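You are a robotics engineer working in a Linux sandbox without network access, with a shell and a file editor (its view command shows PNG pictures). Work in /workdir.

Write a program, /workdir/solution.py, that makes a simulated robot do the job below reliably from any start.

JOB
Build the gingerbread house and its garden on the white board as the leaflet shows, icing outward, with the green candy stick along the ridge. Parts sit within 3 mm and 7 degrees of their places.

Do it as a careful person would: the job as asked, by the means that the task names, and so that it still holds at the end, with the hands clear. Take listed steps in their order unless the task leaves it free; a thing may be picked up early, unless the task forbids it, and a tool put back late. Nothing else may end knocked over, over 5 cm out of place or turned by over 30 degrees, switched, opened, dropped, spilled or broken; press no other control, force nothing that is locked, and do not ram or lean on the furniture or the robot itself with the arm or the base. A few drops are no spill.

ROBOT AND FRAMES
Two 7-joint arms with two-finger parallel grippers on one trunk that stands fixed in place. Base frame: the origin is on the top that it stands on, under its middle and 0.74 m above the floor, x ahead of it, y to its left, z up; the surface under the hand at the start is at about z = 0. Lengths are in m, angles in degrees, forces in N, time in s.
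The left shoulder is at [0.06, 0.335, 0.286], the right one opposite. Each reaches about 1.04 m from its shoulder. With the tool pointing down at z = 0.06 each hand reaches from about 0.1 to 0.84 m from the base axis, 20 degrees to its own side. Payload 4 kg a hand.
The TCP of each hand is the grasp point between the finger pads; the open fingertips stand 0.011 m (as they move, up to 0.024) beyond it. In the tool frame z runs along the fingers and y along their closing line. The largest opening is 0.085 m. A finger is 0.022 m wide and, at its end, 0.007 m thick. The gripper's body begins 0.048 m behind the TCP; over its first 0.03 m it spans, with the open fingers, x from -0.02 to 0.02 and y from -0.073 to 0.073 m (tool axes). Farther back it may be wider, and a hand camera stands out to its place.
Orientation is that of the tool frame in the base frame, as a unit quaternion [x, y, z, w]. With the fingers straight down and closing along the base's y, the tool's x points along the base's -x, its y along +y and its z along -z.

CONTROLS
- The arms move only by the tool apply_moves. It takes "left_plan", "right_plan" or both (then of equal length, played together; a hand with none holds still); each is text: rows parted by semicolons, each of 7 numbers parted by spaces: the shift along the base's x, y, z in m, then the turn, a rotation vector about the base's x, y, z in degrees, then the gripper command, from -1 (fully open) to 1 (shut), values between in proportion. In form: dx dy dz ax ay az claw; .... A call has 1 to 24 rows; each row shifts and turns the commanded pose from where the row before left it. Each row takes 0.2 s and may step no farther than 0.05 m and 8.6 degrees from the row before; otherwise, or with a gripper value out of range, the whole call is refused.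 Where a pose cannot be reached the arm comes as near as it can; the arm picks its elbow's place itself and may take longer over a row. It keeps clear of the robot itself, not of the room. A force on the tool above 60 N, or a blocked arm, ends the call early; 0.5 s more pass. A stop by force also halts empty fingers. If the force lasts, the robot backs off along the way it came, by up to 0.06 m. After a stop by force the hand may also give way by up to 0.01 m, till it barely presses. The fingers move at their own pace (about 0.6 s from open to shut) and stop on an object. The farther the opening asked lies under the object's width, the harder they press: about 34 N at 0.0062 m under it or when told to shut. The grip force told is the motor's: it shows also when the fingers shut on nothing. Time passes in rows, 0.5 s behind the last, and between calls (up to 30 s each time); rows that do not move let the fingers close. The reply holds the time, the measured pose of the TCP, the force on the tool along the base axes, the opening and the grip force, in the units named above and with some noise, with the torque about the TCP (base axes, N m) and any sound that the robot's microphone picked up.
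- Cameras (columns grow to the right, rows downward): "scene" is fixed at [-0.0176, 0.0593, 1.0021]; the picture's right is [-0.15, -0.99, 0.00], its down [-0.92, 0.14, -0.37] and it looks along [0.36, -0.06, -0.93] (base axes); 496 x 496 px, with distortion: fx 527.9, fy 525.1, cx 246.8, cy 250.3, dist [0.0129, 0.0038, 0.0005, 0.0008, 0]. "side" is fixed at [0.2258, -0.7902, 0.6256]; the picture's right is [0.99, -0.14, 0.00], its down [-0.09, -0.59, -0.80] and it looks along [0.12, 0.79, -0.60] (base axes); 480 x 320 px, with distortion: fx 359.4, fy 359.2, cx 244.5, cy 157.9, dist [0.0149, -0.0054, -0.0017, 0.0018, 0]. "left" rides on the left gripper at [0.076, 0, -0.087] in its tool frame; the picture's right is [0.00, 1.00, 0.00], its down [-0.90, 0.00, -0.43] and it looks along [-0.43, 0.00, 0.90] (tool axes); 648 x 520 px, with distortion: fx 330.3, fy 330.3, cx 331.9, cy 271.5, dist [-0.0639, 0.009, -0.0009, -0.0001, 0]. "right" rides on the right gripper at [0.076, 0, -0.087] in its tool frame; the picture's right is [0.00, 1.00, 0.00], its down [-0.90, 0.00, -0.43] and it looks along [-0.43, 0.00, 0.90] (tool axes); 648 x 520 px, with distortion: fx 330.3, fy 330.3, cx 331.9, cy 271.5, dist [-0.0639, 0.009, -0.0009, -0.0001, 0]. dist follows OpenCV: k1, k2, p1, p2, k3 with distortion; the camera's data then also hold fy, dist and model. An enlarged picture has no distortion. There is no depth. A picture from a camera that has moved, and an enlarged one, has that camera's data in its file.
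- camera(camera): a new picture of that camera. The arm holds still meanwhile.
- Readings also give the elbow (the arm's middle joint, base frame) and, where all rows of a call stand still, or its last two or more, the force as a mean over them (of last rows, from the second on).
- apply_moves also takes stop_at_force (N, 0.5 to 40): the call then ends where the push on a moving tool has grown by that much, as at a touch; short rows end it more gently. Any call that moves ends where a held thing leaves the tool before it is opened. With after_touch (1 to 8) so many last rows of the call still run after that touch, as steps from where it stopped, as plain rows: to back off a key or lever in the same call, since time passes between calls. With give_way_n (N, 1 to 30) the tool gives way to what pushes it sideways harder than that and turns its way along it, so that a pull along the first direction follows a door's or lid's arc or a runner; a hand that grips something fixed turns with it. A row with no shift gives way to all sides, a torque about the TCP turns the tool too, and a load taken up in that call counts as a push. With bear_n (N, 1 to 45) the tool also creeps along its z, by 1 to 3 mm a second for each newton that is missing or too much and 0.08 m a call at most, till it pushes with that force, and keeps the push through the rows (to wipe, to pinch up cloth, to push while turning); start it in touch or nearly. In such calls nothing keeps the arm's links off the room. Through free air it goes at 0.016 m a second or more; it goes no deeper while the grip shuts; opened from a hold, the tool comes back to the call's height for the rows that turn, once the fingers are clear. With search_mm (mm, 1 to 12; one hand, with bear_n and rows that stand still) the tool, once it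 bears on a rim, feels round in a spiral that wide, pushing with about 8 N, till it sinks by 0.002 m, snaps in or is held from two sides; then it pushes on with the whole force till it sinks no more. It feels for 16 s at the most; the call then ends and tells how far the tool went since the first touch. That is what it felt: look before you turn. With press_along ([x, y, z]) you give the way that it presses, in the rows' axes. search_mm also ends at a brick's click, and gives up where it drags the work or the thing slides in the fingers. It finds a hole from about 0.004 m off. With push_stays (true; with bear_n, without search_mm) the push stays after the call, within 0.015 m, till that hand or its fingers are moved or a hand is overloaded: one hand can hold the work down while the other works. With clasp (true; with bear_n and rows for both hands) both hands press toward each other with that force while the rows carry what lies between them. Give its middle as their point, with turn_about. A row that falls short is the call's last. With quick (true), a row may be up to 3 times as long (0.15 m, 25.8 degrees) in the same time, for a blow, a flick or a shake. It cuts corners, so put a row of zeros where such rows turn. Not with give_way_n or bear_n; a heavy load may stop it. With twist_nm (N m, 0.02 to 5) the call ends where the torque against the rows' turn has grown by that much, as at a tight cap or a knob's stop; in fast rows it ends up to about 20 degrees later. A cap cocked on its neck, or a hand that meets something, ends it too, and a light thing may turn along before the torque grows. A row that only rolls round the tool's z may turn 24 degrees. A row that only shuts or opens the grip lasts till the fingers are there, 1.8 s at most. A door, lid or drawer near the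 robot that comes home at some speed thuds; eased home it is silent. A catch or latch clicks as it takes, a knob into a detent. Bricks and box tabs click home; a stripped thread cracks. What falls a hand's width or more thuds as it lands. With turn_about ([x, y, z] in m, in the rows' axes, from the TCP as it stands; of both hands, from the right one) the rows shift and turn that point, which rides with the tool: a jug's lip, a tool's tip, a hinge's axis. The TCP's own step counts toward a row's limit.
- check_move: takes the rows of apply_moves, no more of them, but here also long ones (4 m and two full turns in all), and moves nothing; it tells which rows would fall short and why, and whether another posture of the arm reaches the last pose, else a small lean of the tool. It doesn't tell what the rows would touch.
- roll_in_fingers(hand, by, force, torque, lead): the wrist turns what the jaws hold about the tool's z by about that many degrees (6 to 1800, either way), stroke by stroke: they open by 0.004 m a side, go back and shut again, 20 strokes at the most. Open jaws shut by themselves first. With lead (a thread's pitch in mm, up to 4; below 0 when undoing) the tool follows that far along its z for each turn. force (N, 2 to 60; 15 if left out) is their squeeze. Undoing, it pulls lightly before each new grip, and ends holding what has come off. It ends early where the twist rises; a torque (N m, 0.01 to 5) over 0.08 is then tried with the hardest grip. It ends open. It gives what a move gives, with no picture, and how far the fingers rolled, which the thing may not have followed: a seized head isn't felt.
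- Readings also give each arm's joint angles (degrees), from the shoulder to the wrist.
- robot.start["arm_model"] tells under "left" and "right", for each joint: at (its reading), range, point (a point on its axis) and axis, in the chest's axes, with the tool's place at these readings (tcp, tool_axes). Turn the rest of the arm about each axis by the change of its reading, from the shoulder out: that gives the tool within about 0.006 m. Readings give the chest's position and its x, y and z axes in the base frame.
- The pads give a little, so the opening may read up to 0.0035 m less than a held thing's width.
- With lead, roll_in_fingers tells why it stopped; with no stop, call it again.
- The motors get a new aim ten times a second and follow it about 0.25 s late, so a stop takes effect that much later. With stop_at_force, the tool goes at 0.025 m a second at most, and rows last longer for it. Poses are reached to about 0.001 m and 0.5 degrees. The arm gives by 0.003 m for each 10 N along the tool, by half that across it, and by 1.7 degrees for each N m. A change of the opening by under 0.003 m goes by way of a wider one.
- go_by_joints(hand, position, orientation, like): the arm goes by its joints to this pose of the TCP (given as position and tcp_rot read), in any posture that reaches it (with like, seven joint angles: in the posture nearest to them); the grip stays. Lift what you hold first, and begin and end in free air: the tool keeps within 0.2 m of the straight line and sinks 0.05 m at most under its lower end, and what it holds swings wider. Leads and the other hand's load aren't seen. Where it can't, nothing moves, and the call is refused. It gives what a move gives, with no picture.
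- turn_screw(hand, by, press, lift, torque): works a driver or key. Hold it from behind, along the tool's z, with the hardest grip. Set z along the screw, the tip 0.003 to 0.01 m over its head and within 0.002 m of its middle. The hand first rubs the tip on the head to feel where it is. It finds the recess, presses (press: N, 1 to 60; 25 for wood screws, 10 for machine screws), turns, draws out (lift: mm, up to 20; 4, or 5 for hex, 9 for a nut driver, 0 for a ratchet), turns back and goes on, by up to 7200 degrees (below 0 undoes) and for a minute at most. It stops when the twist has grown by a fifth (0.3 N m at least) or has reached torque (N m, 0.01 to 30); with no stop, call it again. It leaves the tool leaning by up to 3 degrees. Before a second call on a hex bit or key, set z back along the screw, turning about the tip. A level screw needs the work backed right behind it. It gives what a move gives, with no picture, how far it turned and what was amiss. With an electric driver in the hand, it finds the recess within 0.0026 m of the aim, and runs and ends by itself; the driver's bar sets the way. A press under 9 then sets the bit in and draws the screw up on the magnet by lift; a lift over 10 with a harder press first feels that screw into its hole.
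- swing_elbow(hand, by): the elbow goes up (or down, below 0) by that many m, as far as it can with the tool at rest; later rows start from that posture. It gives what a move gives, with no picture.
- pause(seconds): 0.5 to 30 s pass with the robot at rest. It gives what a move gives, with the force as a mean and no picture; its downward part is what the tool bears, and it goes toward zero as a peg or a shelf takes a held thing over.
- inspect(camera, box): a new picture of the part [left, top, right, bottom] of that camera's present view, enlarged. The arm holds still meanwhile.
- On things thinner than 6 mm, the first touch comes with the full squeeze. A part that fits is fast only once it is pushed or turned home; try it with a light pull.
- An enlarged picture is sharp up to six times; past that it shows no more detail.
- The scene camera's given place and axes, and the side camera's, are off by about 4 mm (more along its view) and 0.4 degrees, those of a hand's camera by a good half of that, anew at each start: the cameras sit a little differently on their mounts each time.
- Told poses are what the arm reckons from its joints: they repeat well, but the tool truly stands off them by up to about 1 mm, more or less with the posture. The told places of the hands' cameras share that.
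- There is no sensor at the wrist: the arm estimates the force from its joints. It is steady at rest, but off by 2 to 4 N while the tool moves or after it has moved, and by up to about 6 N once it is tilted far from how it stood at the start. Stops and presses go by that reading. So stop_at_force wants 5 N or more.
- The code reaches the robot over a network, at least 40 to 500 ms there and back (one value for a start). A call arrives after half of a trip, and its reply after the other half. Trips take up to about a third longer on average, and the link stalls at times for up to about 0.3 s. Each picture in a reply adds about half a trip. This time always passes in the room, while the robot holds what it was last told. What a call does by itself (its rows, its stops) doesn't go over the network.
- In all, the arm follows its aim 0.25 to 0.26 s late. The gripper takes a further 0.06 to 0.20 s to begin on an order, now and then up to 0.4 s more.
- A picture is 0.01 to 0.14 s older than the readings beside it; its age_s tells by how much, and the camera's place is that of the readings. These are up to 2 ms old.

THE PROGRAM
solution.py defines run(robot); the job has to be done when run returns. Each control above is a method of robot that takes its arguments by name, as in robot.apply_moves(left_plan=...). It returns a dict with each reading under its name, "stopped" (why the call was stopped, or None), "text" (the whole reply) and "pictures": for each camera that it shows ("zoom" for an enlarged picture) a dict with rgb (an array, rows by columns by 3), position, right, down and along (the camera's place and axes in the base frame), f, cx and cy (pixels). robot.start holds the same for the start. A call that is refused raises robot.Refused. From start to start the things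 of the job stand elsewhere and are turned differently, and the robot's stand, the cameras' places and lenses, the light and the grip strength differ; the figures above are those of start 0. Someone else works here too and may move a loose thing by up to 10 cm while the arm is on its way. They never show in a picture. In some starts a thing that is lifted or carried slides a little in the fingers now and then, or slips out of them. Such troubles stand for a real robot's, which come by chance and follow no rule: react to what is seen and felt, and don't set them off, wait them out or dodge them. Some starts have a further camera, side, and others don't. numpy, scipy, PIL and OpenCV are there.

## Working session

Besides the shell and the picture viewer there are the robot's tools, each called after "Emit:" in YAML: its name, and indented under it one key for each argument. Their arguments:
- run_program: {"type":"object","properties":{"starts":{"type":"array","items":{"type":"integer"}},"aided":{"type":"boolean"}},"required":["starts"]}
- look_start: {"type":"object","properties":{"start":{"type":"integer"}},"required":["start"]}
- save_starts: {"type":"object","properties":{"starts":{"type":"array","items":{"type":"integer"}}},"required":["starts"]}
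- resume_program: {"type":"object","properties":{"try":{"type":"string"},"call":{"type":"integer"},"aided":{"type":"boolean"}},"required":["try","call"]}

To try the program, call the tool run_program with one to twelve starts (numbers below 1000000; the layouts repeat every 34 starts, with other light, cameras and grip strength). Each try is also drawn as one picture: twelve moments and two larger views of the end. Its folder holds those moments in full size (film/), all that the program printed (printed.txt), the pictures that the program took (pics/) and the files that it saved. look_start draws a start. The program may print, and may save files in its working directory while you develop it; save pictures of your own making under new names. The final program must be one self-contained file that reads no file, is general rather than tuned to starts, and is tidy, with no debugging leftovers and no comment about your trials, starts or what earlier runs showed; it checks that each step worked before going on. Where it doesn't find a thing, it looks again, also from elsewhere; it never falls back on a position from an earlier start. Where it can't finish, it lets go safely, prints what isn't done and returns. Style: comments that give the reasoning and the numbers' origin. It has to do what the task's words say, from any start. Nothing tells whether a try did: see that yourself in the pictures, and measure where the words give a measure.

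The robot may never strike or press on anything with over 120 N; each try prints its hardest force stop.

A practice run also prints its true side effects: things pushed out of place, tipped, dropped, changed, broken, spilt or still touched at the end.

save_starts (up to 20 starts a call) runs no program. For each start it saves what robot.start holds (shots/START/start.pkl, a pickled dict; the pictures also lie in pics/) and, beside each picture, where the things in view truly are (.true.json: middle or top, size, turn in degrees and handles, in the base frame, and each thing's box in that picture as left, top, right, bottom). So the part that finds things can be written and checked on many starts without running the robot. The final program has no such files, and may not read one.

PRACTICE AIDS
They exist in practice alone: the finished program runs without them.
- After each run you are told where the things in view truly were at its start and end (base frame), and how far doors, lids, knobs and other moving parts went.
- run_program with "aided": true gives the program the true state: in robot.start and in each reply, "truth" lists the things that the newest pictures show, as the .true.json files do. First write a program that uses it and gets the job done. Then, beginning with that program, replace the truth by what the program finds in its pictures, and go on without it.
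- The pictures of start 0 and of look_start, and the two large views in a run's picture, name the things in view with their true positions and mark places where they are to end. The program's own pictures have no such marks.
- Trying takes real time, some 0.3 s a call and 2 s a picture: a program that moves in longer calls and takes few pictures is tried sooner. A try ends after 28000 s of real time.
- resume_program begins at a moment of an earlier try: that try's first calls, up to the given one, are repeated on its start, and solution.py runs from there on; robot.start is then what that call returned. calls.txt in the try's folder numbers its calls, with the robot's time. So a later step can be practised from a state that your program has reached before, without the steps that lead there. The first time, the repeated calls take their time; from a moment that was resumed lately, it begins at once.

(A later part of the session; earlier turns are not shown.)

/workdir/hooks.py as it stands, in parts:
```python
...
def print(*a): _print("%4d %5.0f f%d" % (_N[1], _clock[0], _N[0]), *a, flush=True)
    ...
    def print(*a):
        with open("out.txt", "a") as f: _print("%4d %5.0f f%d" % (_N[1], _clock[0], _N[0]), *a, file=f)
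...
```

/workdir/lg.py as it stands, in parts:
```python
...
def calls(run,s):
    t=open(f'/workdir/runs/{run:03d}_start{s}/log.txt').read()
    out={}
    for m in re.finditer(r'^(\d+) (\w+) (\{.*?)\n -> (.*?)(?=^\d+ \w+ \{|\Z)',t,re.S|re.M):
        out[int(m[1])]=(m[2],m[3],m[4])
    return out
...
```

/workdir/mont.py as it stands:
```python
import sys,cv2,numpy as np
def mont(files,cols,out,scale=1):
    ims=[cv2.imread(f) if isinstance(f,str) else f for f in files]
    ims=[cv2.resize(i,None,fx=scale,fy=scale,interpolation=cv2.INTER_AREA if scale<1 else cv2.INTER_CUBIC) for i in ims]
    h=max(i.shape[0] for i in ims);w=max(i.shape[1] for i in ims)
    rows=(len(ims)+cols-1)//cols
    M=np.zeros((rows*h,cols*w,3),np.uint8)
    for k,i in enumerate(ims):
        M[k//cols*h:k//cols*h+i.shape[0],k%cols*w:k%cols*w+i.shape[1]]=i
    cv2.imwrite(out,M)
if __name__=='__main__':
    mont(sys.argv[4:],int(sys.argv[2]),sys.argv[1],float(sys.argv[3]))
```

```bash
cd /workdir && cat src/j_survey.py src/k_job.py hooks.py
```

```text
# ---------------------------------------------------------------- finding the things

def standing(thing, spread):
    """A thing on the table, for fit: it may be off by spread mm. The arm errs by 0.5 mm and 0.1 degrees."""
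    return thing, thing.local, (spread, spread, 0.6, 0.1, 0.1, spread / 4)


def adrift(part, distance, angle):
    """A part that may be off in any direction."""
    return part, part.local @ shift(*part.shape.middle), (distance,) * 3 + (angle,) * 3


def slotted(part):
    """A part in a slot or hole: 0.5 mm of play lets it shift and lean a little."""
    lean = 2.0 if part.kind in LYING else 0.05
    return part, part.local, (0.3, 0.3, 0.1, max(lean, 0.7), lean, 5.0 if part.kind == "cane" else 0.5)


def gripped(part, spread):
    """A part between the pads: it can slide along them and turn about their closing line. Held by its
    narrow or round sides, it can also rock."""
    closing, rocking = np.abs(part.local[1, :3]), 3.0 if part.base.held_width > 20 else 0.15
    return (part, pose(part.local[:3, :3], (0, 0, 15)),
            np.r_[0.15 + spread * (1 - closing), rocking + 1.5 * spread * closing])


def outline_points(thing):
    """A dozen points on a thing, to tell how much of it is in sight."""
    corners = thing.shape.corners
    return apply(thing.T, corners[np.linspace(0, len(corners) - 1, 12).astype(int)])


OBLIQUE = (-45, -30, -15, 45, 60, 75)  # tilts of the hand that give a view from 30 to 60 degrees off the vertical


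class Survey(Hands):

    def search(self, view):
        pole = [(vec(-15 - 0.14 * z, 0, z), 70 if z < 120 else 25) for z in range(40, 700, 15)]
        return Search(view, pole + [s for arm in self.room.arms if arm is not view.arm for s in arm.spheres()])

    def spot(self, search, thing, allowed=None):
        """Puts the thing where it fits the picture best, and tells how well."""
        leaflet, found = thing.kind == "leaflet", [(0.0, thing.T)]
        for score, place in search.best(probes_for(thing, self.room.on(thing)), 30 if leaflet else 20, 5, allowed):
            thing.put(flat(*place, REST_HEIGHT[thing.kind]))
            fit = self.fit([search.view], [standing(thing, 20)], COARSE[:-1])
            found.append((score + (0.5 if leaflet else 2) * fit.support()[0], thing.T))
        merit, T = max(found, key=lambda item: item[0])
        thing.put(T)
        return merit

    def survey(self):
        room = self.room
        rise = {arm: max(380 - arm.T[2, 3], 0) for arm in room.arms}
        plans = [self.plan(arm, [shift(z=z) @ arm.T for z in np.linspace(0, rise[arm], 6)]) for arm in room.arms]
        self.call("apply_moves", **plans[0], **plans[1])
        # Nothing is known of the table yet, except that the leaflet is the highest thing on it.
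        unknown = room.furniture() + [span((-200, -900, 0), (1100, 900, 270))]
        for arm in room.arms:
            self.park(arm, unknown)

        view = self.look("scene")
        search, away = self.search(view), flat(5000, 0, 0)

        def faces_camera(places):
            yaw = np.radians(places[:, 2])
            normals = np.c_[0.866 * np.sin(yaw), -0.866 * np.cos(yaw), np.full(len(yaw), 0.5)]
            return (unit(view.T[:3, 3] - places * (1, 1, 0)) * normals).sum(1) > 0.45

        for kind in ("board", "large rack", "small rack", "leaflet"):
            room.things[kind] = thing = Thing(kind, away)
            room.parts += [Thing(part, T, thing, rack_seat(kind, part, T)) for part, T in RACK_PLACES.get(kind, [])]
        for thing in room.things.values():
            merit = self.spot(search, thing, faces_camera if thing.kind == "leaflet" else None)
            search.cover([thing] + room.on(thing))
            print("found", thing.kind, round(merit, 2), thing.T[:2, 3].round(), round(yaw_of(thing.T)))

        # A rack looks much the same from both ends; an enlarged picture tells them apart.
        board, racks = room.things["board"], [room.things["large rack"], room.things["small rack"]]
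        for rack in racks:
            close, tries = self.closer(view, rack.T[:3, 3], 190), []
            for T in spun(rack.T, 2):
                rack.put(T)
                tries.append((self.fit([close], [standing(rack, 10)], (5, 2.5, 1.2, 0.7)).support()[0], rack.T))
            rack.put(max(tries, key=lambda item: item[0])[1])
            print(rack.kind, [round(m, 2) for m, _ in tries])

        # Each hand looks at the board and at the nearer rack, which also tells how its camera sits.
        if sum(np.linalg.norm(a.chain.shoulder - r.T[:3, 3]) - np.linalg.norm(a.chain.shoulder - o.T[:3, 3])
               for a, r, o in zip(room.arms, racks, racks[::-1])) > 0:
            racks.reverse()
        pairs = sorted(zip(room.arms, racks), key=lambda pair: pair[1].kind == "large rack")
        for arm, rack in pairs:
            seen_at = board.T
            views = [self.visit([arm], thing.T[None, :3, 3], 300, without=room.parts) for thing in (board, rack)]
            fit = self.fit(views, [standing(board, 10), standing(rack, 10)], COARSE, calibrate=arm)
            print("calibrated", arm.name, fit.x[-6:].round(2), np.round([fit.of[board][0], fit.of[rack][0]], 2))
            if arm is pairs[0][0]:
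                # The scene camera's error is much the same for all that it saw.
                self.scene_shift = shift(*(board.T - seen_at)[:2, 3])
                for thing in room.things.values():
                    if thing not in (board, rack):
                        thing.put(self.scene_shift @ thing.T)
        lollipop = Thing("lollipop", away)
        lollipop.lose()
        room.parts.append(lollipop)
        self.park(arm)
        self.find_lollipop(lollipop, self.look("scene"))

    def locate(self, base, view):
        """Measures the board or a rack anew in a hand's view; the arms' errors differ by 3 mm between postures."""
        starts = [shift(x, y) @ base.local for x, y in ((4, 0), (-4, 0), (0, 4), (0, -4))]
        if self.refit([view], standing(base, 2), 0.6, starts) < 0.6:
            raise Failed(f"the {base.kind} isn't where it was")

    def align(self, view, base):
        """Corrects the view's pose by the board or rack in it, so that it can be used together with others."""
        before = base.local
        starts = [shift(x, y) @ before for x, y in ((4, 0), (-4, 0), (0, 4), (0, -4))]
        self.refit([view], (base, before, (2.5, 2.5, 2, 0.3, 0.3, 0.6)), 0.6, starts, (4,) + FINE)
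        correction, base.local = before @ inv(base.local), before
        view.T, view.tool = correction @ view.T, correction @ view.tool
        return view

    def find_lollipop(self, part, view):
        """Finds the yellow head, on the table or on a rack, and then the white stick that leaves it."""
        search = self.search(view)
        for pixel, area in search.blobs("yellow")[:3]:
            base = next((t for t in self.room.things.values() if t.kind != "leaflet" and
                         (np.abs(apply(inv(t.T), view.on_level(pixel, t.T[2, 3] + 13))[:2]) < t.shape.corners.max(0)[:2]).all()), None)
            head = view.on_level(pixel, 13 + (base.T[2, 3] if base else 0))
            if not 0.1 < area / (np.pi * (13 * view.f / apply(inv(view.T), head)[2]) ** 2) < 1.6:
                continue
            if view.f / apply(inv(view.T), head)[2] < 1:
                return self.find_lollipop(part, self.closer(view, head, 110))
            poses = [shift(*head) @ turn(z=yaw) @ turn(y=-tilt) @ shift(z=-67)
                     for tilt in (81, 180) for yaw in range(0, 360, 3)]
            stick = grid([0], [0], range(2, 50, 3))
            along = np.array([apply(T, stick) for T in poses])
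            sideways = unit(np.cross(along[:, -1] - along[:, 0], along[:, 0] - view.T[:3, 3]))[:, None]
            light = [np.log(view.colours(view.project(along + d * sideways))[..., 2] + 8) for d in (0, -6, 6)]
            ridge = (light[0] - np.maximum(light[1], light[2])).clip(-0.1, 0.3).mean(1)
            part.put(poses[ridge.argmax()])
            fit = self.fit([view], [(part, shift(*head), (3, 3, 1, 2, 2, 3))], (3, 1.5, 0.8, 0.5))
            print("lollipop", head.round(), ridge.max().round(2), part.T[:3, 2].round(2), fit.x.round(1), np.round(fit.of[part], 2))
            if fit.of[part][0] > 0.5:
                part.lost = False
                return True
        return False

    def find(self, part):
        for arm in self.room.arms:
            self.park(arm)
        view = self.look("scene")
        if part.kind == "lollipop":
            if self.find_lollipop(part, view):
                return
            for x, y in ((150, 400), (150, -400), (400, 300), (400, -300), (400, 0)):
                if self.find_lollipop(part, self.visit(self.room.arms, vec((x, y, 0)), 400)):
                    return
        self.fit([self.closer(view, part.T[:3, 3] * (1, 1, 0), 250)], [standing(self.room.things["board"], 0.01)], (1,))
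        raise Failed("it can't be found")
# ---------------------------------------------------------------- the job

class Job(Survey):

    def take(self, part, stop):
        """Grips the part where it stands or lies, or in the other hand, and frees it."""
        arm, grasp, holder = stop.arm, stop.grasp, part.base if part.base in self.room.arms else None
        if not holder:
            part.put(stop.T, part.base)
        self.travel(arm, stop.before, grasp.opening(True))
        view = self.look(arm)
        if part.base and not holder:
            self.locate(part.base, view)
        seated = part.seat and part.base and (part.kind in LYING or any(near(part.local, T, 1.5, 1.5) for T in part.seat.poses))
        starts = [] if seated else [shift(*d) @ part.local for d in 5 * np.vstack([np.eye(3), -np.eye(3)])]
        if self.refit([view], slotted(part) if seated else adrift(part, 2, 2), 0.5, starts) < 0.5:
            if not holder:
                part.lose()
            raise Failed("it isn't where it was")
        target = part.T @ grasp.T
        if not near(arm.T @ shift(z=BACK), target, 12, 12):
            raise Failed("it lies differently than it seemed from afar")
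        stopped = (self.slide(arm, target @ shift(z=8 - BACK), target @ shift(z=-6), pace=5, stop_at_force=10)
                   or self.slide(arm, target, pace=3, stop_at_force=10))
        print(" at", step(arm.T, target).round(1))
        if stopped or not near(arm.T, target, 3, 2.5):
            self.back_off(arm)
            raise Failed(f"the fingers didn't get there: {stopped}")
        if not self.grip(arm, grasp.width):
            closed = arm.width
            self.fingers(arm, grasp.opening(True))
            self.back_off(arm)
            raise Failed(f"the fingers closed to {closed:.1f} mm")

        # The pads square the part and centre it.
        out, error = self.room.way_out(part.seat), step(inv(grasp.T), inv(arm.T) @ part.T)
        part.local, part.base, part.seat = moved(inv(grasp.T), error * (1, 0, 1, 0, 1, 0)), arm, None
        arm.load, arm.held_width = part, arm.width
        if holder:
            holder.load = None
            self.fingers(holder, holder.held_width + 8)
            self.back_off(holder)
        elif self.slide(arm, shift(*out) @ arm.T, pace=5, stop_at_force=20):
            arm.load = None
            part.lose()
            self.fingers(arm, grasp.opening(False))
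            self.back_off(arm)
            raise Failed("it doesn't come free")

    def confirm_load(self, arm, view):
        """Whether the hand's own camera shows the part in the fingers as expected.

        It sees a plate that is held by its faces edge on; that tells of a slide, but doesn't measure it.
        """
        part, before = arm.load, arm.load.local
        edge_on = arm.held_width < 10 and part.kind not in LYING
        support = self.refit([view], gripped(part, 1), 0.7)
        unmoved = near(shift(z=-15) @ part.local @ inv(before) @ shift(z=15), np.eye(4), *((1.6, 1.6) if edge_on else (3, 8)))
        if edge_on:
            part.local = before
        return unmoved and support > (0.88 if edge_on else 0.75)

    def observe(self, part, base):
        """The other hand looks from the side at the held part and its seat."""
        arm = part.base
        closing = arm.T[:3, 1]
        side = self.visit([self.room.other(arm)], outline_points(part), 210, OBLIQUE,
                          liking=lambda sight: np.abs(sight @ closing).clip(0, 0.75) / 0.75)
        views = [self.align(side, base), self.look(arm)]
        # It slides the way that it hangs, and turns about the pads.
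        down, pads = -arm.T[2, :3] * (1, 0, 1), shift(z=15)
        starts = [shift(*d * down) @ pads @ turn(y=a) @ inv(pads) @ part.local for d in (6, 12, 0) for a in (0, 7, -7)]
        if self.refit(views, gripped(part, 5), 0.65, starts, (5,) + FINE) < 0.65:
            raise Failed("it can't be made out in the fingers")

    def insert(self, part, stop):
        """Lines the part up over its seat and pushes it home. Tells how many mm were left."""
        arm, seat, frame = stop.arm, stop.seat, self.room.frame(stop.seat)
        way, home = frame[:3, :3] @ seat.way, frame @ stop.place @ inv(part.local)

        def over(height):
            return shift(*-(height + seat.drop) * way) @ home

        fingers = Solids(gripper_boxes(arm.width + 4))
        if (fingers.gaps(over(0) @ fingers.T, Solids(self.room.furniture()))[0] < -1.5
                or not near(arm.T, over(seat.depth + HOVER), 25, 25)):
            raise Failed("it has shifted too far in the fingers")
        # The arm stops within 1 mm of its aim; each of these steps takes out what the last one left.
        for height in (9, 5.5, 2):
            stopped = self.slide(arm, over(seat.depth + height), pace=3, stop_at_force=7)
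            if stopped or not near(arm.T, over(seat.depth + height), 3, 2.5):
                print("  early stop", height, stopped)
                break
        else:
            print("  line", step(arm.T, over(seat.depth + height)).round(1))
            self.slide(arm, over(0 if seat.drop else -3), pace=2.5 if seat.depth < 30 else 4, stop_at_force=7)
        print(" in", round(step(arm.T, over(0))[:3] @ way, 1), step(arm.T, over(0)).round(1))
        return step(arm.T, over(0))[:3] @ way

    def leave(self, part, stop):
        arm, seat, base = stop.arm, stop.seat, self.room.things.get(stop.seat.base)
        self.travel(arm, stop.before)
        for attempt in range(3):
            view = self.look(arm)
            if base:
                self.locate(base, view)
            if (not self.confirm_load(arm, view) or attempt) and base:
                self.observe(part, base)
            left = self.insert(part, stop)
            # 4 mm into its guides it can't fall any more, and often drops home once it is let go.
            if left < np.clip(seat.depth - 4, 3.5, 40):
                break
            out = self.room.way_out(seat)
            self.slide(arm, shift(*out - left * unit(out)) @ arm.T, pace=5)
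        else:
            raise Failed("it doesn't go in")
        arm.load, part.local, part.base, part.seat = None, stop.place, base, seat
        self.fingers(arm, stop.grasp.opening(False))
        self.back_off(arm)
        self.verify(part, self.look(arm), left < 2.5)

    def verify(self, part, view, felt_home):
        """Measures where a part sits that was let go; from further sides, while that isn't clear."""
        place, base, views = part.local, part.base, []
        way, middle = part.seat.way, shift(*part.shape.middle)
        starts = [shift(*-way * d) @ place for d in (4, 8, 15, 30) if d < part.seat.depth + 5]
        if part.kind == "cane":
            starts += [place @ turn(z=a) for a in (12, -12, 25, -25)]
        for look in range(3):
            if look:
                normal, last = part.T[:3, 0 if part.kind == "stick" else 1], views[-1].T[:3, 2]
                view = self.visit(self.room.arms, outline_points(part), 210, OBLIQUE + (0, 15, 30),
                                  liking=lambda sight: (0.5 + 0.5 * np.abs(sight @ normal)) * (1 - (sight @ last).clip(0) ** 4))
            views.append(self.align(view, base) if base else view)
            part.local = place
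            support = self.refit(views, adrift(part, 2, 3), 0, starts if look else [])
            distance, angle = apart(place @ middle, part.local @ middle)
            print(" verify", look, round(support, 2), round(distance, 1), round(angle, 1))
            # The job allows 3 mm and 7 degrees; the rest is left for the error of the measurement.
            if look == 0 and felt_home and support > 0.85 and distance < 1.8 and angle < 4:
                break
            if look and support > 0.75:
                break
        if support < 0.55:
            part.local = place
            part.lose()
            raise Failed("it isn't where it was let go")
        if distance < 2.4 and angle < 5.5:
            part.done = any(part.seat in seats for seats in STEPS)
            if part.kind not in LYING:
                part.local = place

    def install(self, seat, parts):
        """Fills the seat with one of the parts. After any trouble, it plans anew from what is then known."""
        room = self.room
        parts = [part for part in parts if not part.done]
        for _ in range(10):
            stop = None
            try:
                if all(part.lost for part in parts):
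                    self.find(parts[0])
                cost, part, stops = room.choose([part for part in parts if not part.lost], seat)
                print("plan", seat.name, round(cost, 1), [(s.task, s.arm.name, s.seat and s.seat.name) for s in stops][1:],
                      stops[0].grasp.width, stops[0].grasp.T[:3, 2].round(2))
                parts = [part]
                for stop in stops:
                    if stop.task == "take":
                        self.take(part, stop)
                    elif stop.task == "offer":
                        self.travel(stop.arm, stop.before)
                    elif stop.task == "leave":
                        self.leave(part, stop)
                        break
                if part.done:
                    return True
            except Failed as trouble:
                print(f"!! {seat.name}: {trouble}")
                if "can't be found" in str(trouble):
                    return False
                if stop and not part.lost:
                    room.setbacks.append((stop.arm, stop.T @ stop.grasp.T))
        return False


def run(robot):
    job = Job(robot)
    job.survey()
    for seats in STEPS:
        for seat, parts in job.room.order(seats):
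            if not job.install(seat, parts):
                print("NOT DONE", seat.name)
                if any(arm.load for arm in job.room.arms):
                    return
    for arm in job.room.arms:
        job.park(arm)


# ---- development hooks
import pickle as _pk, os as _os, time as _time
np.set_printoptions(precision=2, suppress=True, linewidth=200)
_os.makedirs("fits", exist_ok=True)
_fit, _call, _print, _N, _clock = Hands.fit, Hands.call, print, [0, 0], [0.0]
def print(*a): _print("%4d %5.0f f%d" % (_N[1], _clock[0], _N[0]), *a, flush=True)
def _overlay(fit, k, scale=1.5):
    e = fit.edges[k]; im = cv2.resize(e.view.rgb[:, :, ::-1].astype(np.uint8), None, fx=scale, fy=scale, interpolation=cv2.INTER_CUBIC)
    for p, ww, d in zip(e.pixels, fit.matches[k][1], e.distinct):
        c = ((0, 255, 0) if ww > 0.12 else (0, 0, 255)) if d else ((255, 255, 0) if ww > 0.12 else (255, 0, 255))
        cv2.circle(im, tuple(np.round(((p + .5) * scale - .5) * 16).astype(int)), int(8 * scale), c, -1, cv2.LINE_AA, 4)
    return im
def _fit2(self, views, loose, widths, *a, **k):
    keep = views[0].arm is not None or views[0].f > 700
    if keep:
        _N[0] += 1
        full = [v.rgb for v in views]
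        for v in views: v.rgb = v.rgb.astype(np.uint8)
        _pk.dump((self.room, views, loose, widths, k), open("fits/%03d.pkl" % _N[0], "wb"))
        for v, r in zip(views, full): v.rgb = r
    fit = _fit(self, views, loose, widths, *a, **k)
    if keep:
        cv2.imwrite("fits/%03d.jpg" % _N[0], np.hstack([_overlay(fit, j) for j in range(len(views))]))
    return fit
def _call2(self, control, **a):
    r = _call(self, control, **a); _clock[0] = r.get("clock", _clock[0]); _N[1] += 1
    extra = {k: v for k, v in r.items() if k not in ("pictures", "text", "truth")}
    with open("log.txt", "a") as f: f.write("%d %s %s\n -> %s\n" % (_N[1], control, str(a)[:300], r.get("text")))
    if control == "go_by_joints" or r.get("sound") or "sound" in r.get("text", ""): print("   *", control, r.get("sound", ""))
    return r
Hands.fit, Hands.call = _fit2, _call2
import sys as _sys, types as _types
_m = _types.ModuleType("sol"); _sys.modules["sol"] = _m
for _c in (Room, Arm, Thing, Shape, View, Chain, Seat):
    _c.__module__ = "sol"; setattr(_m, _c.__name__, _c)
_run = run
def run(robot):
    import builtins
    global print
    lines = []
    def print(*a):
        with open("out.txt", "a") as f: _print("%4d %5.0f f%d" % (_N[1], _clock[0], _N[0]), *a, file=f)
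    try:
        _run(robot)
    except Exception:
        import traceback
        print(traceback.format_exc()); _print("CRASH", traceback.format_exc()[-200:])
```

Emit:
resume_program:
  try: "021_start10"
  call: 39

```text
start 10: the program ran to its end; ended at 209 s after 96 calls; force stops 0; side effects: none; picture: runs/022_start10/film.png
truly, at the start (base frame, m): slotted house board middle [0.334, 0.137, 0.01], turned 168.0 degrees; gingerbread side wall middle [0.256, 0.362, 0.047], turned -78.0 degrees; gingerbread door gable middle [0.346, 0.381, 0.064], turned -78.0 degrees; gingerbread roof middle [0.436, 0.399, 0.056], turned -78.0 degrees; gingerbread fence middle [0.152, -0.11, 0.034], turned -104.0 degrees; candy cane middle [0.164, -0.19, 0.044], turned -14.0 degrees; gingerbread side wall middle [0.301, 0.372, 0.047], turned -78.0 degrees; gingerbread window gable middle [0.391, 0.39, 0.064], turned -78.0 degrees; gingerbread roof middle [0.481, 0.408, 0.056], turned -78.0 degrees; gingerbread fence middle [0.196, -0.121, 0.034], turned -104.0 degrees; candy cane middle [0.223, -0.205, 0.044], turned -14.0 degrees; gingerbread door piece middle [0.107, -0.099, 0.04], turned -104.0 degrees; tabbed tree half middle [0.241, -0.132, 0.048], turned -104.0 degrees; pointed tree half middle [0.286, -0.143, 0.051], turned -104.0 degrees; lollipop middle [0.441, -0.142, 0.008], turned 27.0 degrees; candy stick middle [0.269, -0.216, 0.069], turned -14.0 degrees
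truly, at the end (base frame, m): slotted house board middle [0.334, 0.137, 0.01], turned 168.0 degrees; gingerbread side wall middle [0.256, 0.363, 0.047], turned -78.0 degrees; gingerbread door gable middle [0.346, 0.381, 0.064], turned -78.0 degrees; gingerbread roof middle [0.436, 0.399, 0.056], turned -78.0 degrees; gingerbread fence middle [0.152, -0.11, 0.034], turned -104.0 degrees; candy cane middle [0.164, -0.19, 0.044], turned -14.0 degrees; gingerbread side wall middle [0.301, 0.372, 0.047], turned -78.0 degrees; gingerbread window gable middle [0.391, 0.39, 0.064], turned -78.0 degrees; gingerbread roof middle [0.481, 0.409, 0.056], turned -78.0 degrees; gingerbread fence middle [0.196, -0.121, 0.034], turned -104.0 degrees; candy cane middle [0.223, -0.205, 0.044], turned -14.0 degrees; gingerbread door piece middle [0.107, -0.099, 0.04], turned -104.0 degrees; tabbed tree half middle [0.241, -0.132, 0.048], turned -104.0 degrees; pointed tree half middle [0.286, -0.143, 0.051], turned -104.0 degrees; lollipop middle [0.441, -0.142, 0.008], turned 27.0 degrees; candy stick middle [0.269, -0.216, 0.069], turned -14.0 degrees
5.8 6.8/4.4 6.8/5.8 6.8/6.2 6.8/5.4 6.8/5.0 6.8/5.4 6.8/5.7 6.8/5.3 6.8/5.4
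5.65 6.8/4.9 6.8/5.7 6.8/5.2 6.8/5.6 6.8/5.8 6.8/4.8 6.8/5.1 6.8/5.3 6.8/5.5
push 6.8/5.5 0.0:2.3 -0.3:4.7 -1.2:4.8 -2.3:6.1 6.8/5.1
5.55 6.8/5.7 6.8/4.5 6.8/4.2 6.8/5.2 6.8/5.4 6.8/5.6 6.8/5.1 6.8/5.6 6.8/5.8
push 6.8/5.7 0.0:2.7 -0.1:4.4 -0.6:7.3 -2.0:6.2 6.8/5.3
5.55 6.8/5.6 6.8/6.0 6.8/5.6 6.8/5.3 6.8/6.0 6.8/5.2 6.8/5.2 6.8/5.7 6.8/5.0
push 6.8/5.7 0.0:2.1 -0.3:4.5 -1.4:5.3 -2.6:5.0 6.8/5.6
```

```bash
cd /workdir && ls runs | tail -12; for r in runs/018* runs/019* runs/020* runs/021*; do echo == $r; cat $r/printed.txt | cut -c1-420 | head -40; done
```

```text
017_start0
017_start1
017_start3
017_start4
018_start3
019_start3
020_start3
021_start0
021_start10
021_start3
021_start4
022_start10
== runs/018_start3
17.6 [(6,)] 6.7/2 6.7/3 6.7/6 6.7/1
17.6 [(5,)] 5.3/36 5.9/0 5.9/0 5.9/0
11 [(5,)] 5.9/0 5.3/3 5.3/4 5.3/4
== runs/019_start3
17.6 [(6,)] 6.7/1.6
17.6 [(6,)] 6.7/3.4
17.6 [(6,)] 6.7/5.8
11 [(6,)] 6.7/1.9
11 [(6,)] 6.7/3.6
11 [(6,)] 6.7/5.5
17.6 [(5.6,)] 6.7/6.2
17.6 [(5.6,)] 6.7/7.0
17.6 [(6,), (3,)] 6.7/1.3>5.3/34.3
== runs/020_start3
5.6 None 6.7/5.3
5.6 None 6.7/6.0
5.6 None 6.7/7.3
5.6 None 6.7/5.2
5.6 None 6.7/6.4
5.4 None 6.7/7.4
5.4 None 6.7/7.3
5.4 None 6.7/7.5
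6 3 6.7/2.2 6.7/3.6 6.7/4.7 5.3/37.6
next plate
6 2 6.7/3.7 6.7/5.2 5.3/37.4
next plate
6 4 6.7/3.6 6.7/4.3 6.7/4.4 6.7/4.4 6.7/4.2 6.4/15.0
6 4 6.7/2.5 6.7/4.6 6.4/15.8
6 4 6.7/2.1 6.7/3.7 6.7/4.7 6.4/15.5
6 4 6.7/2.8 6.7/4.4 6.7/4.3 6.7/4.2 6.7/4.0 5.3/42.6
next plate
== runs/021_start0
== runs/021_start10
== runs/021_start3
== runs/021_start4
```

```bash
cd /workdir && for r in runs/021*; do echo == $r; ls $r; cat $r/out.txt | cut -c1-420 | head -40; done; sed -n 1,60p runs/020_start3/calls.txt | tail -30 | cut -c1-200
```

```text
== runs/021_start0
calls.txt
film
film.png
fits
log.txt
out.txt
pics
printed.txt
solution.py
   8    22 f0 found board 3.0 [395.  36.] 89
   8    22 f0 found large rack 2.97 [379. 266.] -89
   8    22 f0 found small rack 2.99 [ 304. -220.] -99
   8    22 f0 found leaflet 1.32 [ 531. -105.] -85
   9    22 f0 large rack [np.float64(0.8), np.float64(0.54)]
  10    22 f0 small rack [np.float64(0.88), np.float64(0.46)]
  17    39 f0 calibrated right [ 2.1   2.14 -1.24 -0.17 -0.17 -0.25] [0.92 0.97]
  27    60 f0 calibrated left [-0.62 -1.21  1.47 -0.08  0.11  0.05] [0.99 0.99]
  32    69 f0 lollipop [ 321. -383.   13.] 0.3 [-0.89 -0.44  0.14] [ 0.5 -0.7 -0.2 -0.  -0.8  2.6] [  1.   254.03]
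  38    85 f0   refit large rack [np.float64(0.86), np.float64(0.86), np.float64(0.86), np.float64(0.86), np.float64(0.86)] 470 [0.4 0.5 0.7 0.  0.1 0.2]
  38    85 f0   refit wall [np.float64(0.91)] 281 [ 0.1  0.  -0.  -0.1  0.  -0.2]
  40    90 f0  at [-0.3  0.3  0.2 -0.2 -0.2 -0.4]
  42    92 f0 EXP A 6.7/5.4
  44    94 f0 EXP B 6.7/5.2
  46    96 f0 EXP C 5.3/27.7
  48    98 f0 EXP -- wall the fingers closed to 5.3 mm
  51   100 f0   refit large rack [np.float64(0.88), np.float64(0.88), np.float64(0.88), np.float64(0.88), np.float64(0.88)] 401 [-0.3  0.1  0.1  0.   0.1 -0. ]
  51   100 f0   refit wall [np.float64(0.71)] 305 [0.1 0.1 0.  0.1 0.  0.2]
  53   104 f0  at [ 0.2 -0.5 -0.3 -0.1 -0.2  0.1]
  56   108 f0 EXP D 8.4/0.1 6.0/29.7
  58   111 f0 EXP -- wall the fingers closed to 6.0 mm
  61   113 f0   refit large rack [np.float64(0.92), np.float64(0.91), np.float64(0.92), np.float64(0.92), np.float64(0.91)] 413 [-0.1 -0.3 -0.4  0.   0.  -0. ]
  61   113 f0   refit door gable [np.float64(0.82)] 266 [ 0.1 -0.   0.  -0.1  0.   0.4]
  63   118 f0  at [ 0.5 -0.   0.4 -0.1  0.2 -0. ]
  65   121 f0 EXP E 5.6/27.1
  67   123 f0 EXP -- door gable the fingers closed to 5.6 mm
  70   125 f0   refit large rack [np.float64(0.88), np.float64(0.88), np.float64(0.88), np.float64(0.88), np.float64(0.88)] 442 [ 0.2  0.1  0.3 -0.1 -0.1 -0. ]
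  70   125 f0   refit window gable [np.float64(0.84)] 249 [ 0.1  0.1  0.  -0.5  0.  -1.1]
  72   130 f0  at [ 0.1 -0.2  0.2 -0.   0.   0. ]
  74   132 f0 EXP F 6.7/7.1
  77   135 f0 EXP G 7.2/0.8 5.6/26.6
  79   138 f0 EXP -- window gable the fingers closed to 5.6 mm
  86   155 f0   refit large rack [np.float64(0.8), np.float64(0.8), np.float64(0.8), np.float64(0.8), np.float64(0.8)] 443 [ 0.6 -2.3  0.  -0.1 -0.4  0.1]
  86   155 f0   refit roof [np.float64(0.79)] 259 [-0.1  0.1 -0.   0.   0.  -0.2]
  88   160 f0  at [-0.1 -0.2  0.7  0.3  0.2 -0.3]
  90   162 f0 EXP A 6.7/7.2
  92   164 f0 EXP B 6.7/5.4
  94   166 f0 EXP C 5.6/27.9
  96   169 f0 EXP -- roof the fingers closed to 5.6 mm
  99   172 f0   refit large rack [np.float64(0.92), np.float64(0.92), np.float64(0.92), np.float64(0.92), np.float64(0.92)] 502 [-0.1  0.6  0.5 -0.  -0.1 -0.1]
== runs/021_start10
calls.txt
film
film.png
fits
log.txt
out.txt
pics
printed.txt
solution.py
   7    18 f0 found board 3.0 [340. 136.] 168
   7    18 f0 found large rack 2.63 [376. 387.] -78
   7    18 f0 found small rack 2.79 [ 217. -157.] -104
   7    18 f0 found leaflet 1.42 [551.  85.] -91
   8    18 f0 large rack [np.float64(0.78), np.float64(0.5)]
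   9    18 f0 small rack [np.float64(0.89), np.float64(0.49)]
  16    36 f0 calibrated right [ 0.88  1.52  2.39  0.3  -0.41 -0.21] [0.94 1.  ]
  26    59 f0 calibrated left [ 0.72  3.47 -0.05 -0.05  0.28 -0.01] [1. 1.]
  31    70 f0 lollipop [ 457. -168.   13.] 0.3 [ 0.48 -0.86  0.15] [ 0.4 -0.1 -0.2  0.2  0.3  2.2] [  0.93 250.38]
  37    86 f0   refit large rack [np.float64(0.99)] 542 [1.  0.3 0.4 0.1 0.2 0. ]
  37    86 f0   refit wall [np.float64(0.72)] 276 [ 0.1 -0.   0.  -0.1  0.  -0.1]
  39    91 f0  at [-0.3  0.5  0.1  0.6  0.1 -0. ]
  41    94 f0 EXP A 5.7/26.7
  43    97 f0 EXP -- wall the fingers closed to 5.7 mm
  46    99 f0   refit large rack [np.float64(1.0)] 408 [-0.4  0.1 -0.1  0.   0.2 -0.1]
  46    99 f0   refit wall [np.float64(0.84)] 271 [-0.   0.   0.  -0.1  0.   0. ]
  48   104 f0  at [0.3 0.7 1.2 0.1 0.2 0. ]
  50   106 f0 EXP B 6.8/7.2
  52   109 f0 EXP C 5.7/30.8
  54   112 f0 EXP -- wall the fingers closed to 5.7 mm
  57   114 f0   refit large rack [np.float64(1.0)] 386 [-0.   0.1 -0.3  0.1  0.1  0.1]
  57   114 f0   refit door gable [np.float64(0.89)] 267 [ 0.1 -0.2  0.  -0.2  0.  -0. ]
  59   119 f0  at [-0.4 -0.5 -0.1 -0.1 -0.3  0.1]
  62   123 f0 EXP D 8.3/0.0 6.0/30.1
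  64   126 f0 EXP -- door gable the fingers closed to 6.0 mm
  72   148 f0   refit large rack [np.float64(0.91), np.float64(0.91), np.float64(0.91), np.float64(0.91), np.float64(0.91)] 450 [ 0.3 -0.7 -0.2 -0.  -0.3  0.1]
  72   148 f0   refit window gable [np.float64(0.9)] 249 [ 0.2  0.3  0.  -0.4  0.  -1.2]
  74   153 f0  at [ 0.3 -0.2 -0.3  0.3  0.2  0.2]
  76   156 f0 EXP E 5.7/30.9
  78   159 f0 EXP -- window gable the fingers closed to 5.7 mm
  81   162 f0   refit large rack [np.float64(0.98)] 448 [ 0.1 -0.3 -0.7 -0.  -0.4  0.1]
  81   162 f0   refit roof [np.float64(0.83)] 261 [-0.   0.1  0.  -0.1  0.  -0.2]
  83   167 f0  at [-0.6 -0.5 -0.4  0.2  0.4  0.2]
  85   170 f0 EXP F 5.7/29.4
  87   173 f0 EXP -- roof the fingers closed to 5.7 mm
  90   177 f0   refit large rack [np.float64(0.99)] 492 [ 0.6  0.6  0.5  0.  -0.  -0.2]
  90   177 f0   refit roof [np.float64(1.0)] 267 [-0.1  0.   0.  -0.  -0.  -0.2]
  92   182 f0  at [ 0.2  0.6 -1.  -0.1  0.  -0.2]
  95   185 f0 EXP G 6.8/2.9 5.2/27.8
  97   188 f0 EXP -- roof the fingers closed to 5.2 mm
== runs/021_start3
calls.txt
film
film.png
fits
log.txt
out.txt
pics
printed.txt
solution.py
   8    23 f0 found board 3.0 [352. 156.] -16
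   8    23 f0 found large rack 2.7 [376. 400.] -92
   8    23 f0 found small rack 2.96 [ 274. -151.] -100
   8    23 f0 found leaflet 1.46 [534.  11.] -87
   9    23 f0 large rack [np.float64(0.73), np.float64(0.63)]
  10    23 f0 small rack [np.float64(0.91), np.float64(0.54)]
  17    39 f0 calibrated right [-0.72  1.59  3.38  0.4  -0.12  0.33] [0.89 1.  ]
  27    60 f0 calibrated left [-1.15  0.06  1.73 -0.27  0.19 -0.1 ] [0.99 0.99]
  32    68 f0 lollipop [ 95. 117.  13.] 0.3 [ 0.86 -0.49  0.13] [-0.3  0.1 -0.2  0.8  1.3  0.4] [  1.   236.47]
  36    74 f0   refit large rack [np.float64(0.89), np.float64(0.89), np.float64(0.89), np.float64(0.89), np.float64(0.89)] 404 [ 0.3 -1.2 -0.2 -0.1 -0.   0.2]
  36    74 f0   refit wall [np.float64(1.0)] 218 [-0.  -0.  -0.   0.1 -0.  -0.2]
  38    79 f0  at [ 0.2 -0.6  0.3  0.1  0.2  0.1]
  40    81 f0 EXP A 6.7/6.9
  42    84 f0 EXP B 6.7/6.7
  44    86 f0 EXP C 6.7/7.3
  47    89 f0 EXP D 6.7/0.0 5.3/33.5
  49    92 f0 EXP -- wall the fingers closed to 5.3 mm
  52    93 f0   refit large rack [np.float64(0.93)] 406 [-0.1 -0.6 -0.3 -0.1  0.1 -0.1]
  52    93 f0   refit wall [np.float64(0.95)] 272 [ 0.  -0.  -0.   0.   0.  -0.1]
  54    98 f0  at [ 0.5 -0.1  0.2  0.1  0.  -0.1]
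  56   100 f0 EXP E 6.7/9.4
  58   103 f0 EXP F 6.7/7.9
  61   106 f0 EXP G 6.7/1.8 5.3/35.0
  63   108 f0 EXP -- wall the fingers closed to 5.3 mm
  66   111 f0   refit large rack [np.float64(1.0)] 405 [-0.   0.6  0.1  0.1  0.  -0.2]
  66   111 f0   refit door gable [np.float64(0.88)] 250 [ 0.3 -0.   0.  -0.1  0.  -0.1]
  68   116 f0  at [ 0.7  0.   0.3  0.2 -0.3 -0.2]
  70   118 f0 EXP A 5.6/35.8
  72   120 f0 EXP -- door gable the fingers closed to 5.6 mm
  75   122 f0   refit large rack [np.float64(0.98)] 443 [-0.2 -0.1  0.1 -0.  -0.   0.1]
  75   122 f0   refit window gable [np.float64(0.68)] 249 [ 0.3 -0.4  0.  -0.3  0.   0.4]
  77   126 f0  at [-0.2 -0.3 -0.3  0.3 -0.3 -0. ]
  79   128 f0 EXP B 5.6/35.7
  81   131 f0 EXP -- window gable the fingers closed to 5.6 mm
  84   132 f0   refit large rack [np.float64(0.99)] 450 [ 0.4 -0.   0.3  0.  -0.2  0.1]
  84   132 f0   refit roof [np.float64(0.72)] 267 [ 0.1  0.   0.  -0.1 -0.  -0.1]
  86   137 f0  at [ 0.1  0.7 -0.5  0.3  0.3  0.2]
  88   139 f0 EXP C 6.7/9.9
  91   142 f0 EXP D 8.4/0.1 6.4/12.3
  93   144 f0 EXP E 6.4/11.4
== runs/021_start4
calls.txt
film
film.png
fits
log.txt
out.txt
pics
printed.txt
solution.py
   7    19 f0 found board 2.8 [ 368. -133.] -100
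   7    19 f0 found large rack 2.79 [258. 148.] -83
   7    19 f0 found small rack 2.76 [ 270. -391.] -85
   7    19 f0 found leaflet 1.42 [ 545. -199.] -87
   8    19 f0 large rack [np.float64(0.74), np.float64(0.72)]
   9    19 f0 small rack [np.float64(0.89), np.float64(0.46)]
  16    35 f0 calibrated right [ 1.33  0.95 -5.5  -0.31 -0.66  0.06] [1. 1.]
  26    58 f0 calibrated left [-1.14  0.6  -2.94  0.33  0.05 -0.11] [1.   0.99]
  31    69 f0 lollipop [ 134. -190.   13.] 0.3 [-0.78  0.6   0.15] [ 0.  -0.1 -0.3 -0.5 -0.1  1.3] [  1.   240.22]
  36    82 f0   refit large rack [np.float64(0.99)] 481 [ 0.4  0.7 -0.7 -0.   0.1  0. ]
  36    82 f0   refit wall [np.float64(0.74)] 284 [ 0.1  0.  -0.  -0.2  0.  -0.1]
  38    87 f0  at [-0.2  0.2 -0.   0.1 -0.7  0.1]
  40    89 f0 EXP A 6.5/22.2
  42    92 f0 EXP B 6.7/4.2
  44    94 f0 EXP C 6.7/6.5
  47    99 f0 EXP D 8.4/0.0 6.5/22.8
  49   102 f0 EXP E 6.7/6.2
  51   105 f0 EXP F 6.7/5.1
  54   109 f0 EXP G 6.7/0.7 6.5/22.1
  56   111 f0 EXP A 6.7/4.1
  58   113 f0 EXP B 6.7/4.1
  60   116 f0 EXP C 6.5/22.8
  63   119 f0 EXP D 21.6/1.1 6.5/23.7
  65   121 f0 EXP E 6.7/4.0
  67   124 f0 EXP -- wall the fingers closed to 6.7 mm
  70   126 f0   refit large rack [np.float64(1.0)] 404 [ 0.  -0.1  0.  -0.1  0.1  0. ]
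  70   126 f0   refit wall [np.float64(0.77)] 286 [ 0.  -0.  -0.  -0.1 -0.  -0.1]
  72   131 f0  at [0.3 0.7 0.3 0.3 0.1 0.1]
  74   134 f0 EXP F 6.7/4.4
  77   138 f0 EXP G 6.7/2.5 5.9/22.2
  79   142 f0 EXP -- wall the fingers closed to 5.9 mm
  82   144 f0   refit large rack [np.float64(0.98)] 408 [-0.7  0.2  0.1  0.   0.3 -0.1]
  82   144 f0   refit door gable [np.float64(0.79)] 255 [ 0.2 -0.3  0.  -0.5  0.   0.2]
  84   149 f0  at [ 0.1 -0.4  0.  -0.2  0.1  0. ]
  86   151 f0 EXP A 6.5/23.6
  88   154 f0 EXP B 6.7/5.0
  90   156 f0 EXP C 5.9/24.5
  92   159 f0 EXP -- door gable the fingers closed to 5.9 mm
  95   161 f0   refit large rack [np.float64(0.95)] 435 [ 0.4 -0.1  0.3 -0.  -0.   0. ]
  95   161 f0   refit window gable [np.float64(0.91)] 254 [ 0.3  0.3  0.  -0.5  0.  -1.1]
31 70.3 s camera
32 70.5 s inspect
33 73.3 s apply_moves
34 73.4 s check_move
35 79.5 s apply_moves
36 85.6 s apply_moves
37 88.0 s apply_moves
38 88.1 s camera
39 91.3 s apply_moves
40 92.6 s apply_moves
41 93.6 s apply_moves
42 94.6 s apply_moves
43 95.5 s apply_moves
44 96.5 s apply_moves
45 97.5 s apply_moves
46 98.5 s apply_moves
47 99.4 s apply_moves
48 100.4 s apply_moves
49 101.6 s apply_moves
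50 102.6 s apply_moves
51 103.5 s apply_moves
52 104.5 s apply_moves
53 105.5 s apply_moves
54 106.5 s apply_moves
55 107.5 s apply_moves
56 108.5 s apply_moves
57 109.4 s apply_moves
58 110.4 s apply_moves
59 111.4 s apply_moves
60 112.9 s apply_moves
```

```bash
cd /workdir && python - <<'P'
import os,glob,re,collections
for r in ("017_start0","017_start4","021_start3"):
    c=[l.split() for l in open(f"runs/{r}/calls.txt") if l[0].isdigit()]
    cnt=collections.Counter(x[3] for x in c)
    t=collections.Counter()
    for a,b in zip(c,c[1:]): t[b[3]]+=float(b[1])-float(a[1])
    print(r,dict(cnt),{k:round(v) for k,v in t.items()}, len(glob.glob(f"runs/{r}/fits/*.jpg")))
    f=sorted(glob.glob(f"runs/{r}/fits/*.jpg")); print(os.path.getmtime(f[-1])-os.path.getmtime(f[0]))
P
du -sh runs; nproc; cat lg.py; cat dev.py
```

```text
017_start0 {'apply_moves': 405, 'check_move': 106, 'camera': 122, 'inspect': 5} {'check_move': 107, 'apply_moves': 1147, 'camera': 17, 'inspect': 5} 482
2976.925038099289
017_start4 {'apply_moves': 288, 'check_move': 70, 'camera': 77, 'inspect': 4} {'check_move': 72, 'apply_moves': 782, 'camera': 17, 'inspect': 6} 201
1868.440068244934
021_start3 {'apply_moves': 126, 'check_move': 19, 'camera': 17, 'inspect': 3} {'check_move': 3, 'apply_moves': 230, 'camera': 1, 'inspect': 4} 0
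4.1G	runs
2
import sys,re,glob
def calls(run,s):
    t=open(f'/workdir/runs/{run:03d}_start{s}/log.txt').read()
    out={}
    for m in re.finditer(r'^(\d+) (\w+) (\{.*?)\n -> (.*?)(?=^\d+ \w+ \{|\Z)',t,re.S|re.M):
        out[int(m[1])]=(m[2],m[3],m[4])
    return out
if __name__=='__main__':
    c=calls(int(sys.argv[1]),int(sys.argv[2])); pat=sys.argv[3]
    for a in sys.argv[4:]:
        lo,_,hi=a.partition('-')
        for n in range(int(lo),int(hi or lo)+1):
            k,args,text=c[n]
            print(n,k,' | '.join(l.replace('left_','l ').replace('right_','r ') for l in text.splitlines() if re.search(pat,l) or not re.match(r'(left|right|chest|clock)',l)))
import glob,pickle,time,json,sys
for _f in sorted(glob.glob('/workdir/src/*.py')): exec(compile(open(_f).read(),_f,'exec'))
np.set_printoptions(precision=2,suppress=True,linewidth=200)
def overlay(fit,k=0,scale=2,flip=False):
    e=fit.edges[k]; im=cv2.resize(e.view.rgb[:,:,::-1].astype(np.uint8),None,fx=scale,fy=scale,interpolation=cv2.INTER_CUBIC)
    m,w=fit.matches[k]
    for p,ww,d in zip(e.pixels,w,e.distinct):
        c=((0,255,0) if ww>0.12 else (0,0,255)) if d else ((255,255,0) if ww>0.12 else (255,0,255))
        cv2.circle(im,tuple(np.round(((p+.5)*scale-.5)*16).astype(int)),int(8*scale),c,-1,cv2.LINE_AA,4)
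    return np.ascontiguousarray(im[::-1,::-1]) if flip else im
def tool(st,h): return pose(Rotation.from_quat(st[h+'_tcp_rot']).as_matrix(),1000*np.array(st[h+'_position']))
from mont import mont
def start(s): return pickle.load(open(f'/workdir/shots/{s}/start.pkl','rb'))
def truth_list(s):
    out={}
    for f in glob.glob(f'/workdir/shots/{s}/pics/*.true.json'):
        for t in json.load(open(f))['things']: out[(t['name'],tuple(t['centre']))]=t
    return list(out.values())
def truth(things):
    """poses of board, racks, lollipop"""
    by={}
    for t in things: by.setdefault(t['name'],[]).append(t)
    c=lambda t:1000*np.array(t['centre'])
    R={}
    if 'slotted house board' in by: t=by['slotted house board'][0]; R['board']=flat(*c(t)[:2],t['yaw'],20)
    for n,off in (('gingerbread door gable',(0,23)),('gingerbread window gable',(0,-23))):
        if n in by: t=by[n][0]; R['large rack']=flat(*c(t)[:2],t['yaw'],22)@shift(*off)
    for n,off in (('gingerbread door piece',(30,115)),('pointed tree half',(30,-69)),('tabbed tree half',(30,-23))):
        if n in by: t=by[n][0]; R['small rack']=flat(*c(t)[:2],t['yaw'],22)@shift(*off)
    if 'lollipop' in by: R['lolli']=by['lollipop'][0]
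    return R
def lolli_pose(t):
    c=1000*np.array(t['centre'])
    if t['tilt']<30 or t['tilt']>150: return shift(*c)@turn(x=180)@shift(z=-40)
    a=np.radians(t['yaw']-90); z=vec(np.cos(a)*.988,np.sin(a)*.988,.156)
    return level(pose(np.c_[z,z,z],c-40*z))
def true_room(s):
    S=start(s); R=truth(truth_list(s)); room=Room(S)
    for k in ('board','large rack','small rack'): room.things[k]=Thing(k,R[k])
    room.things['leaflet']=Thing('leaflet',pickle.load(open('/workdir/leaflets.pkl','rb'))[s])
    for k,pl in RACK_PLACES.items(): room.parts+=[Thing(n,T,room.things[k],rack_seat(k,n,T)) for n,T in pl]
    if 'lolli' in R: room.parts.append(Thing('lollipop',lolli_pose(R['lolli'])))
    for a in room.arms: a.q=a.parked.copy(); a.T=a.chain.forward(a.q)[0][0]
    return room
def sub(p,*pairs):
    p='/workdir/src/'+p; s=open(p).read()
    for a,b in pairs:
        assert s.count(a)==1,(p,s.count(a),a); s=s.replace(a,b)
    open(p,'w').write(s)
import types as _types
_m=_types.ModuleType('sol'); sys.modules['sol']=_m
for _c in (Room,Arm,Thing,Shape,View,Chain,Seat): setattr(_m,_c.__name__,_c)
def load_fit(run,n):
    room,views,loose,widths,k=pickle.load(open(glob.glob(f'/workdir/runs/{run:03d}_*/fits/{n:03d}.pkl')[0],'rb'))
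    for v in views: v.rgb=v.rgb.astype(np.float32)
    H=Job.__new__(Job); H.room=room
    return H,views,loose,widths,k
def load_room(run,s,n):
    room,views,loose,widths,k=pickle.load(open(f'/workdir/runs/{run:03d}_start{s}/fits/{n:03d}.pkl','rb'))
    for v in views: v.rgb=v.rgb.astype(np.float32)
    for t in list(room.things.values())+room.parts: t.shape=SHAPES[t.kind]
    H=Job.__new__(Job); H.room=room
    return H,views,loose,widths,k
SEATS={s.name:s for g in STEPS for s in g}Traceback (most recent call last):
  File "<stdin>", line 8, in <module>
IndexError: list index out of range
```

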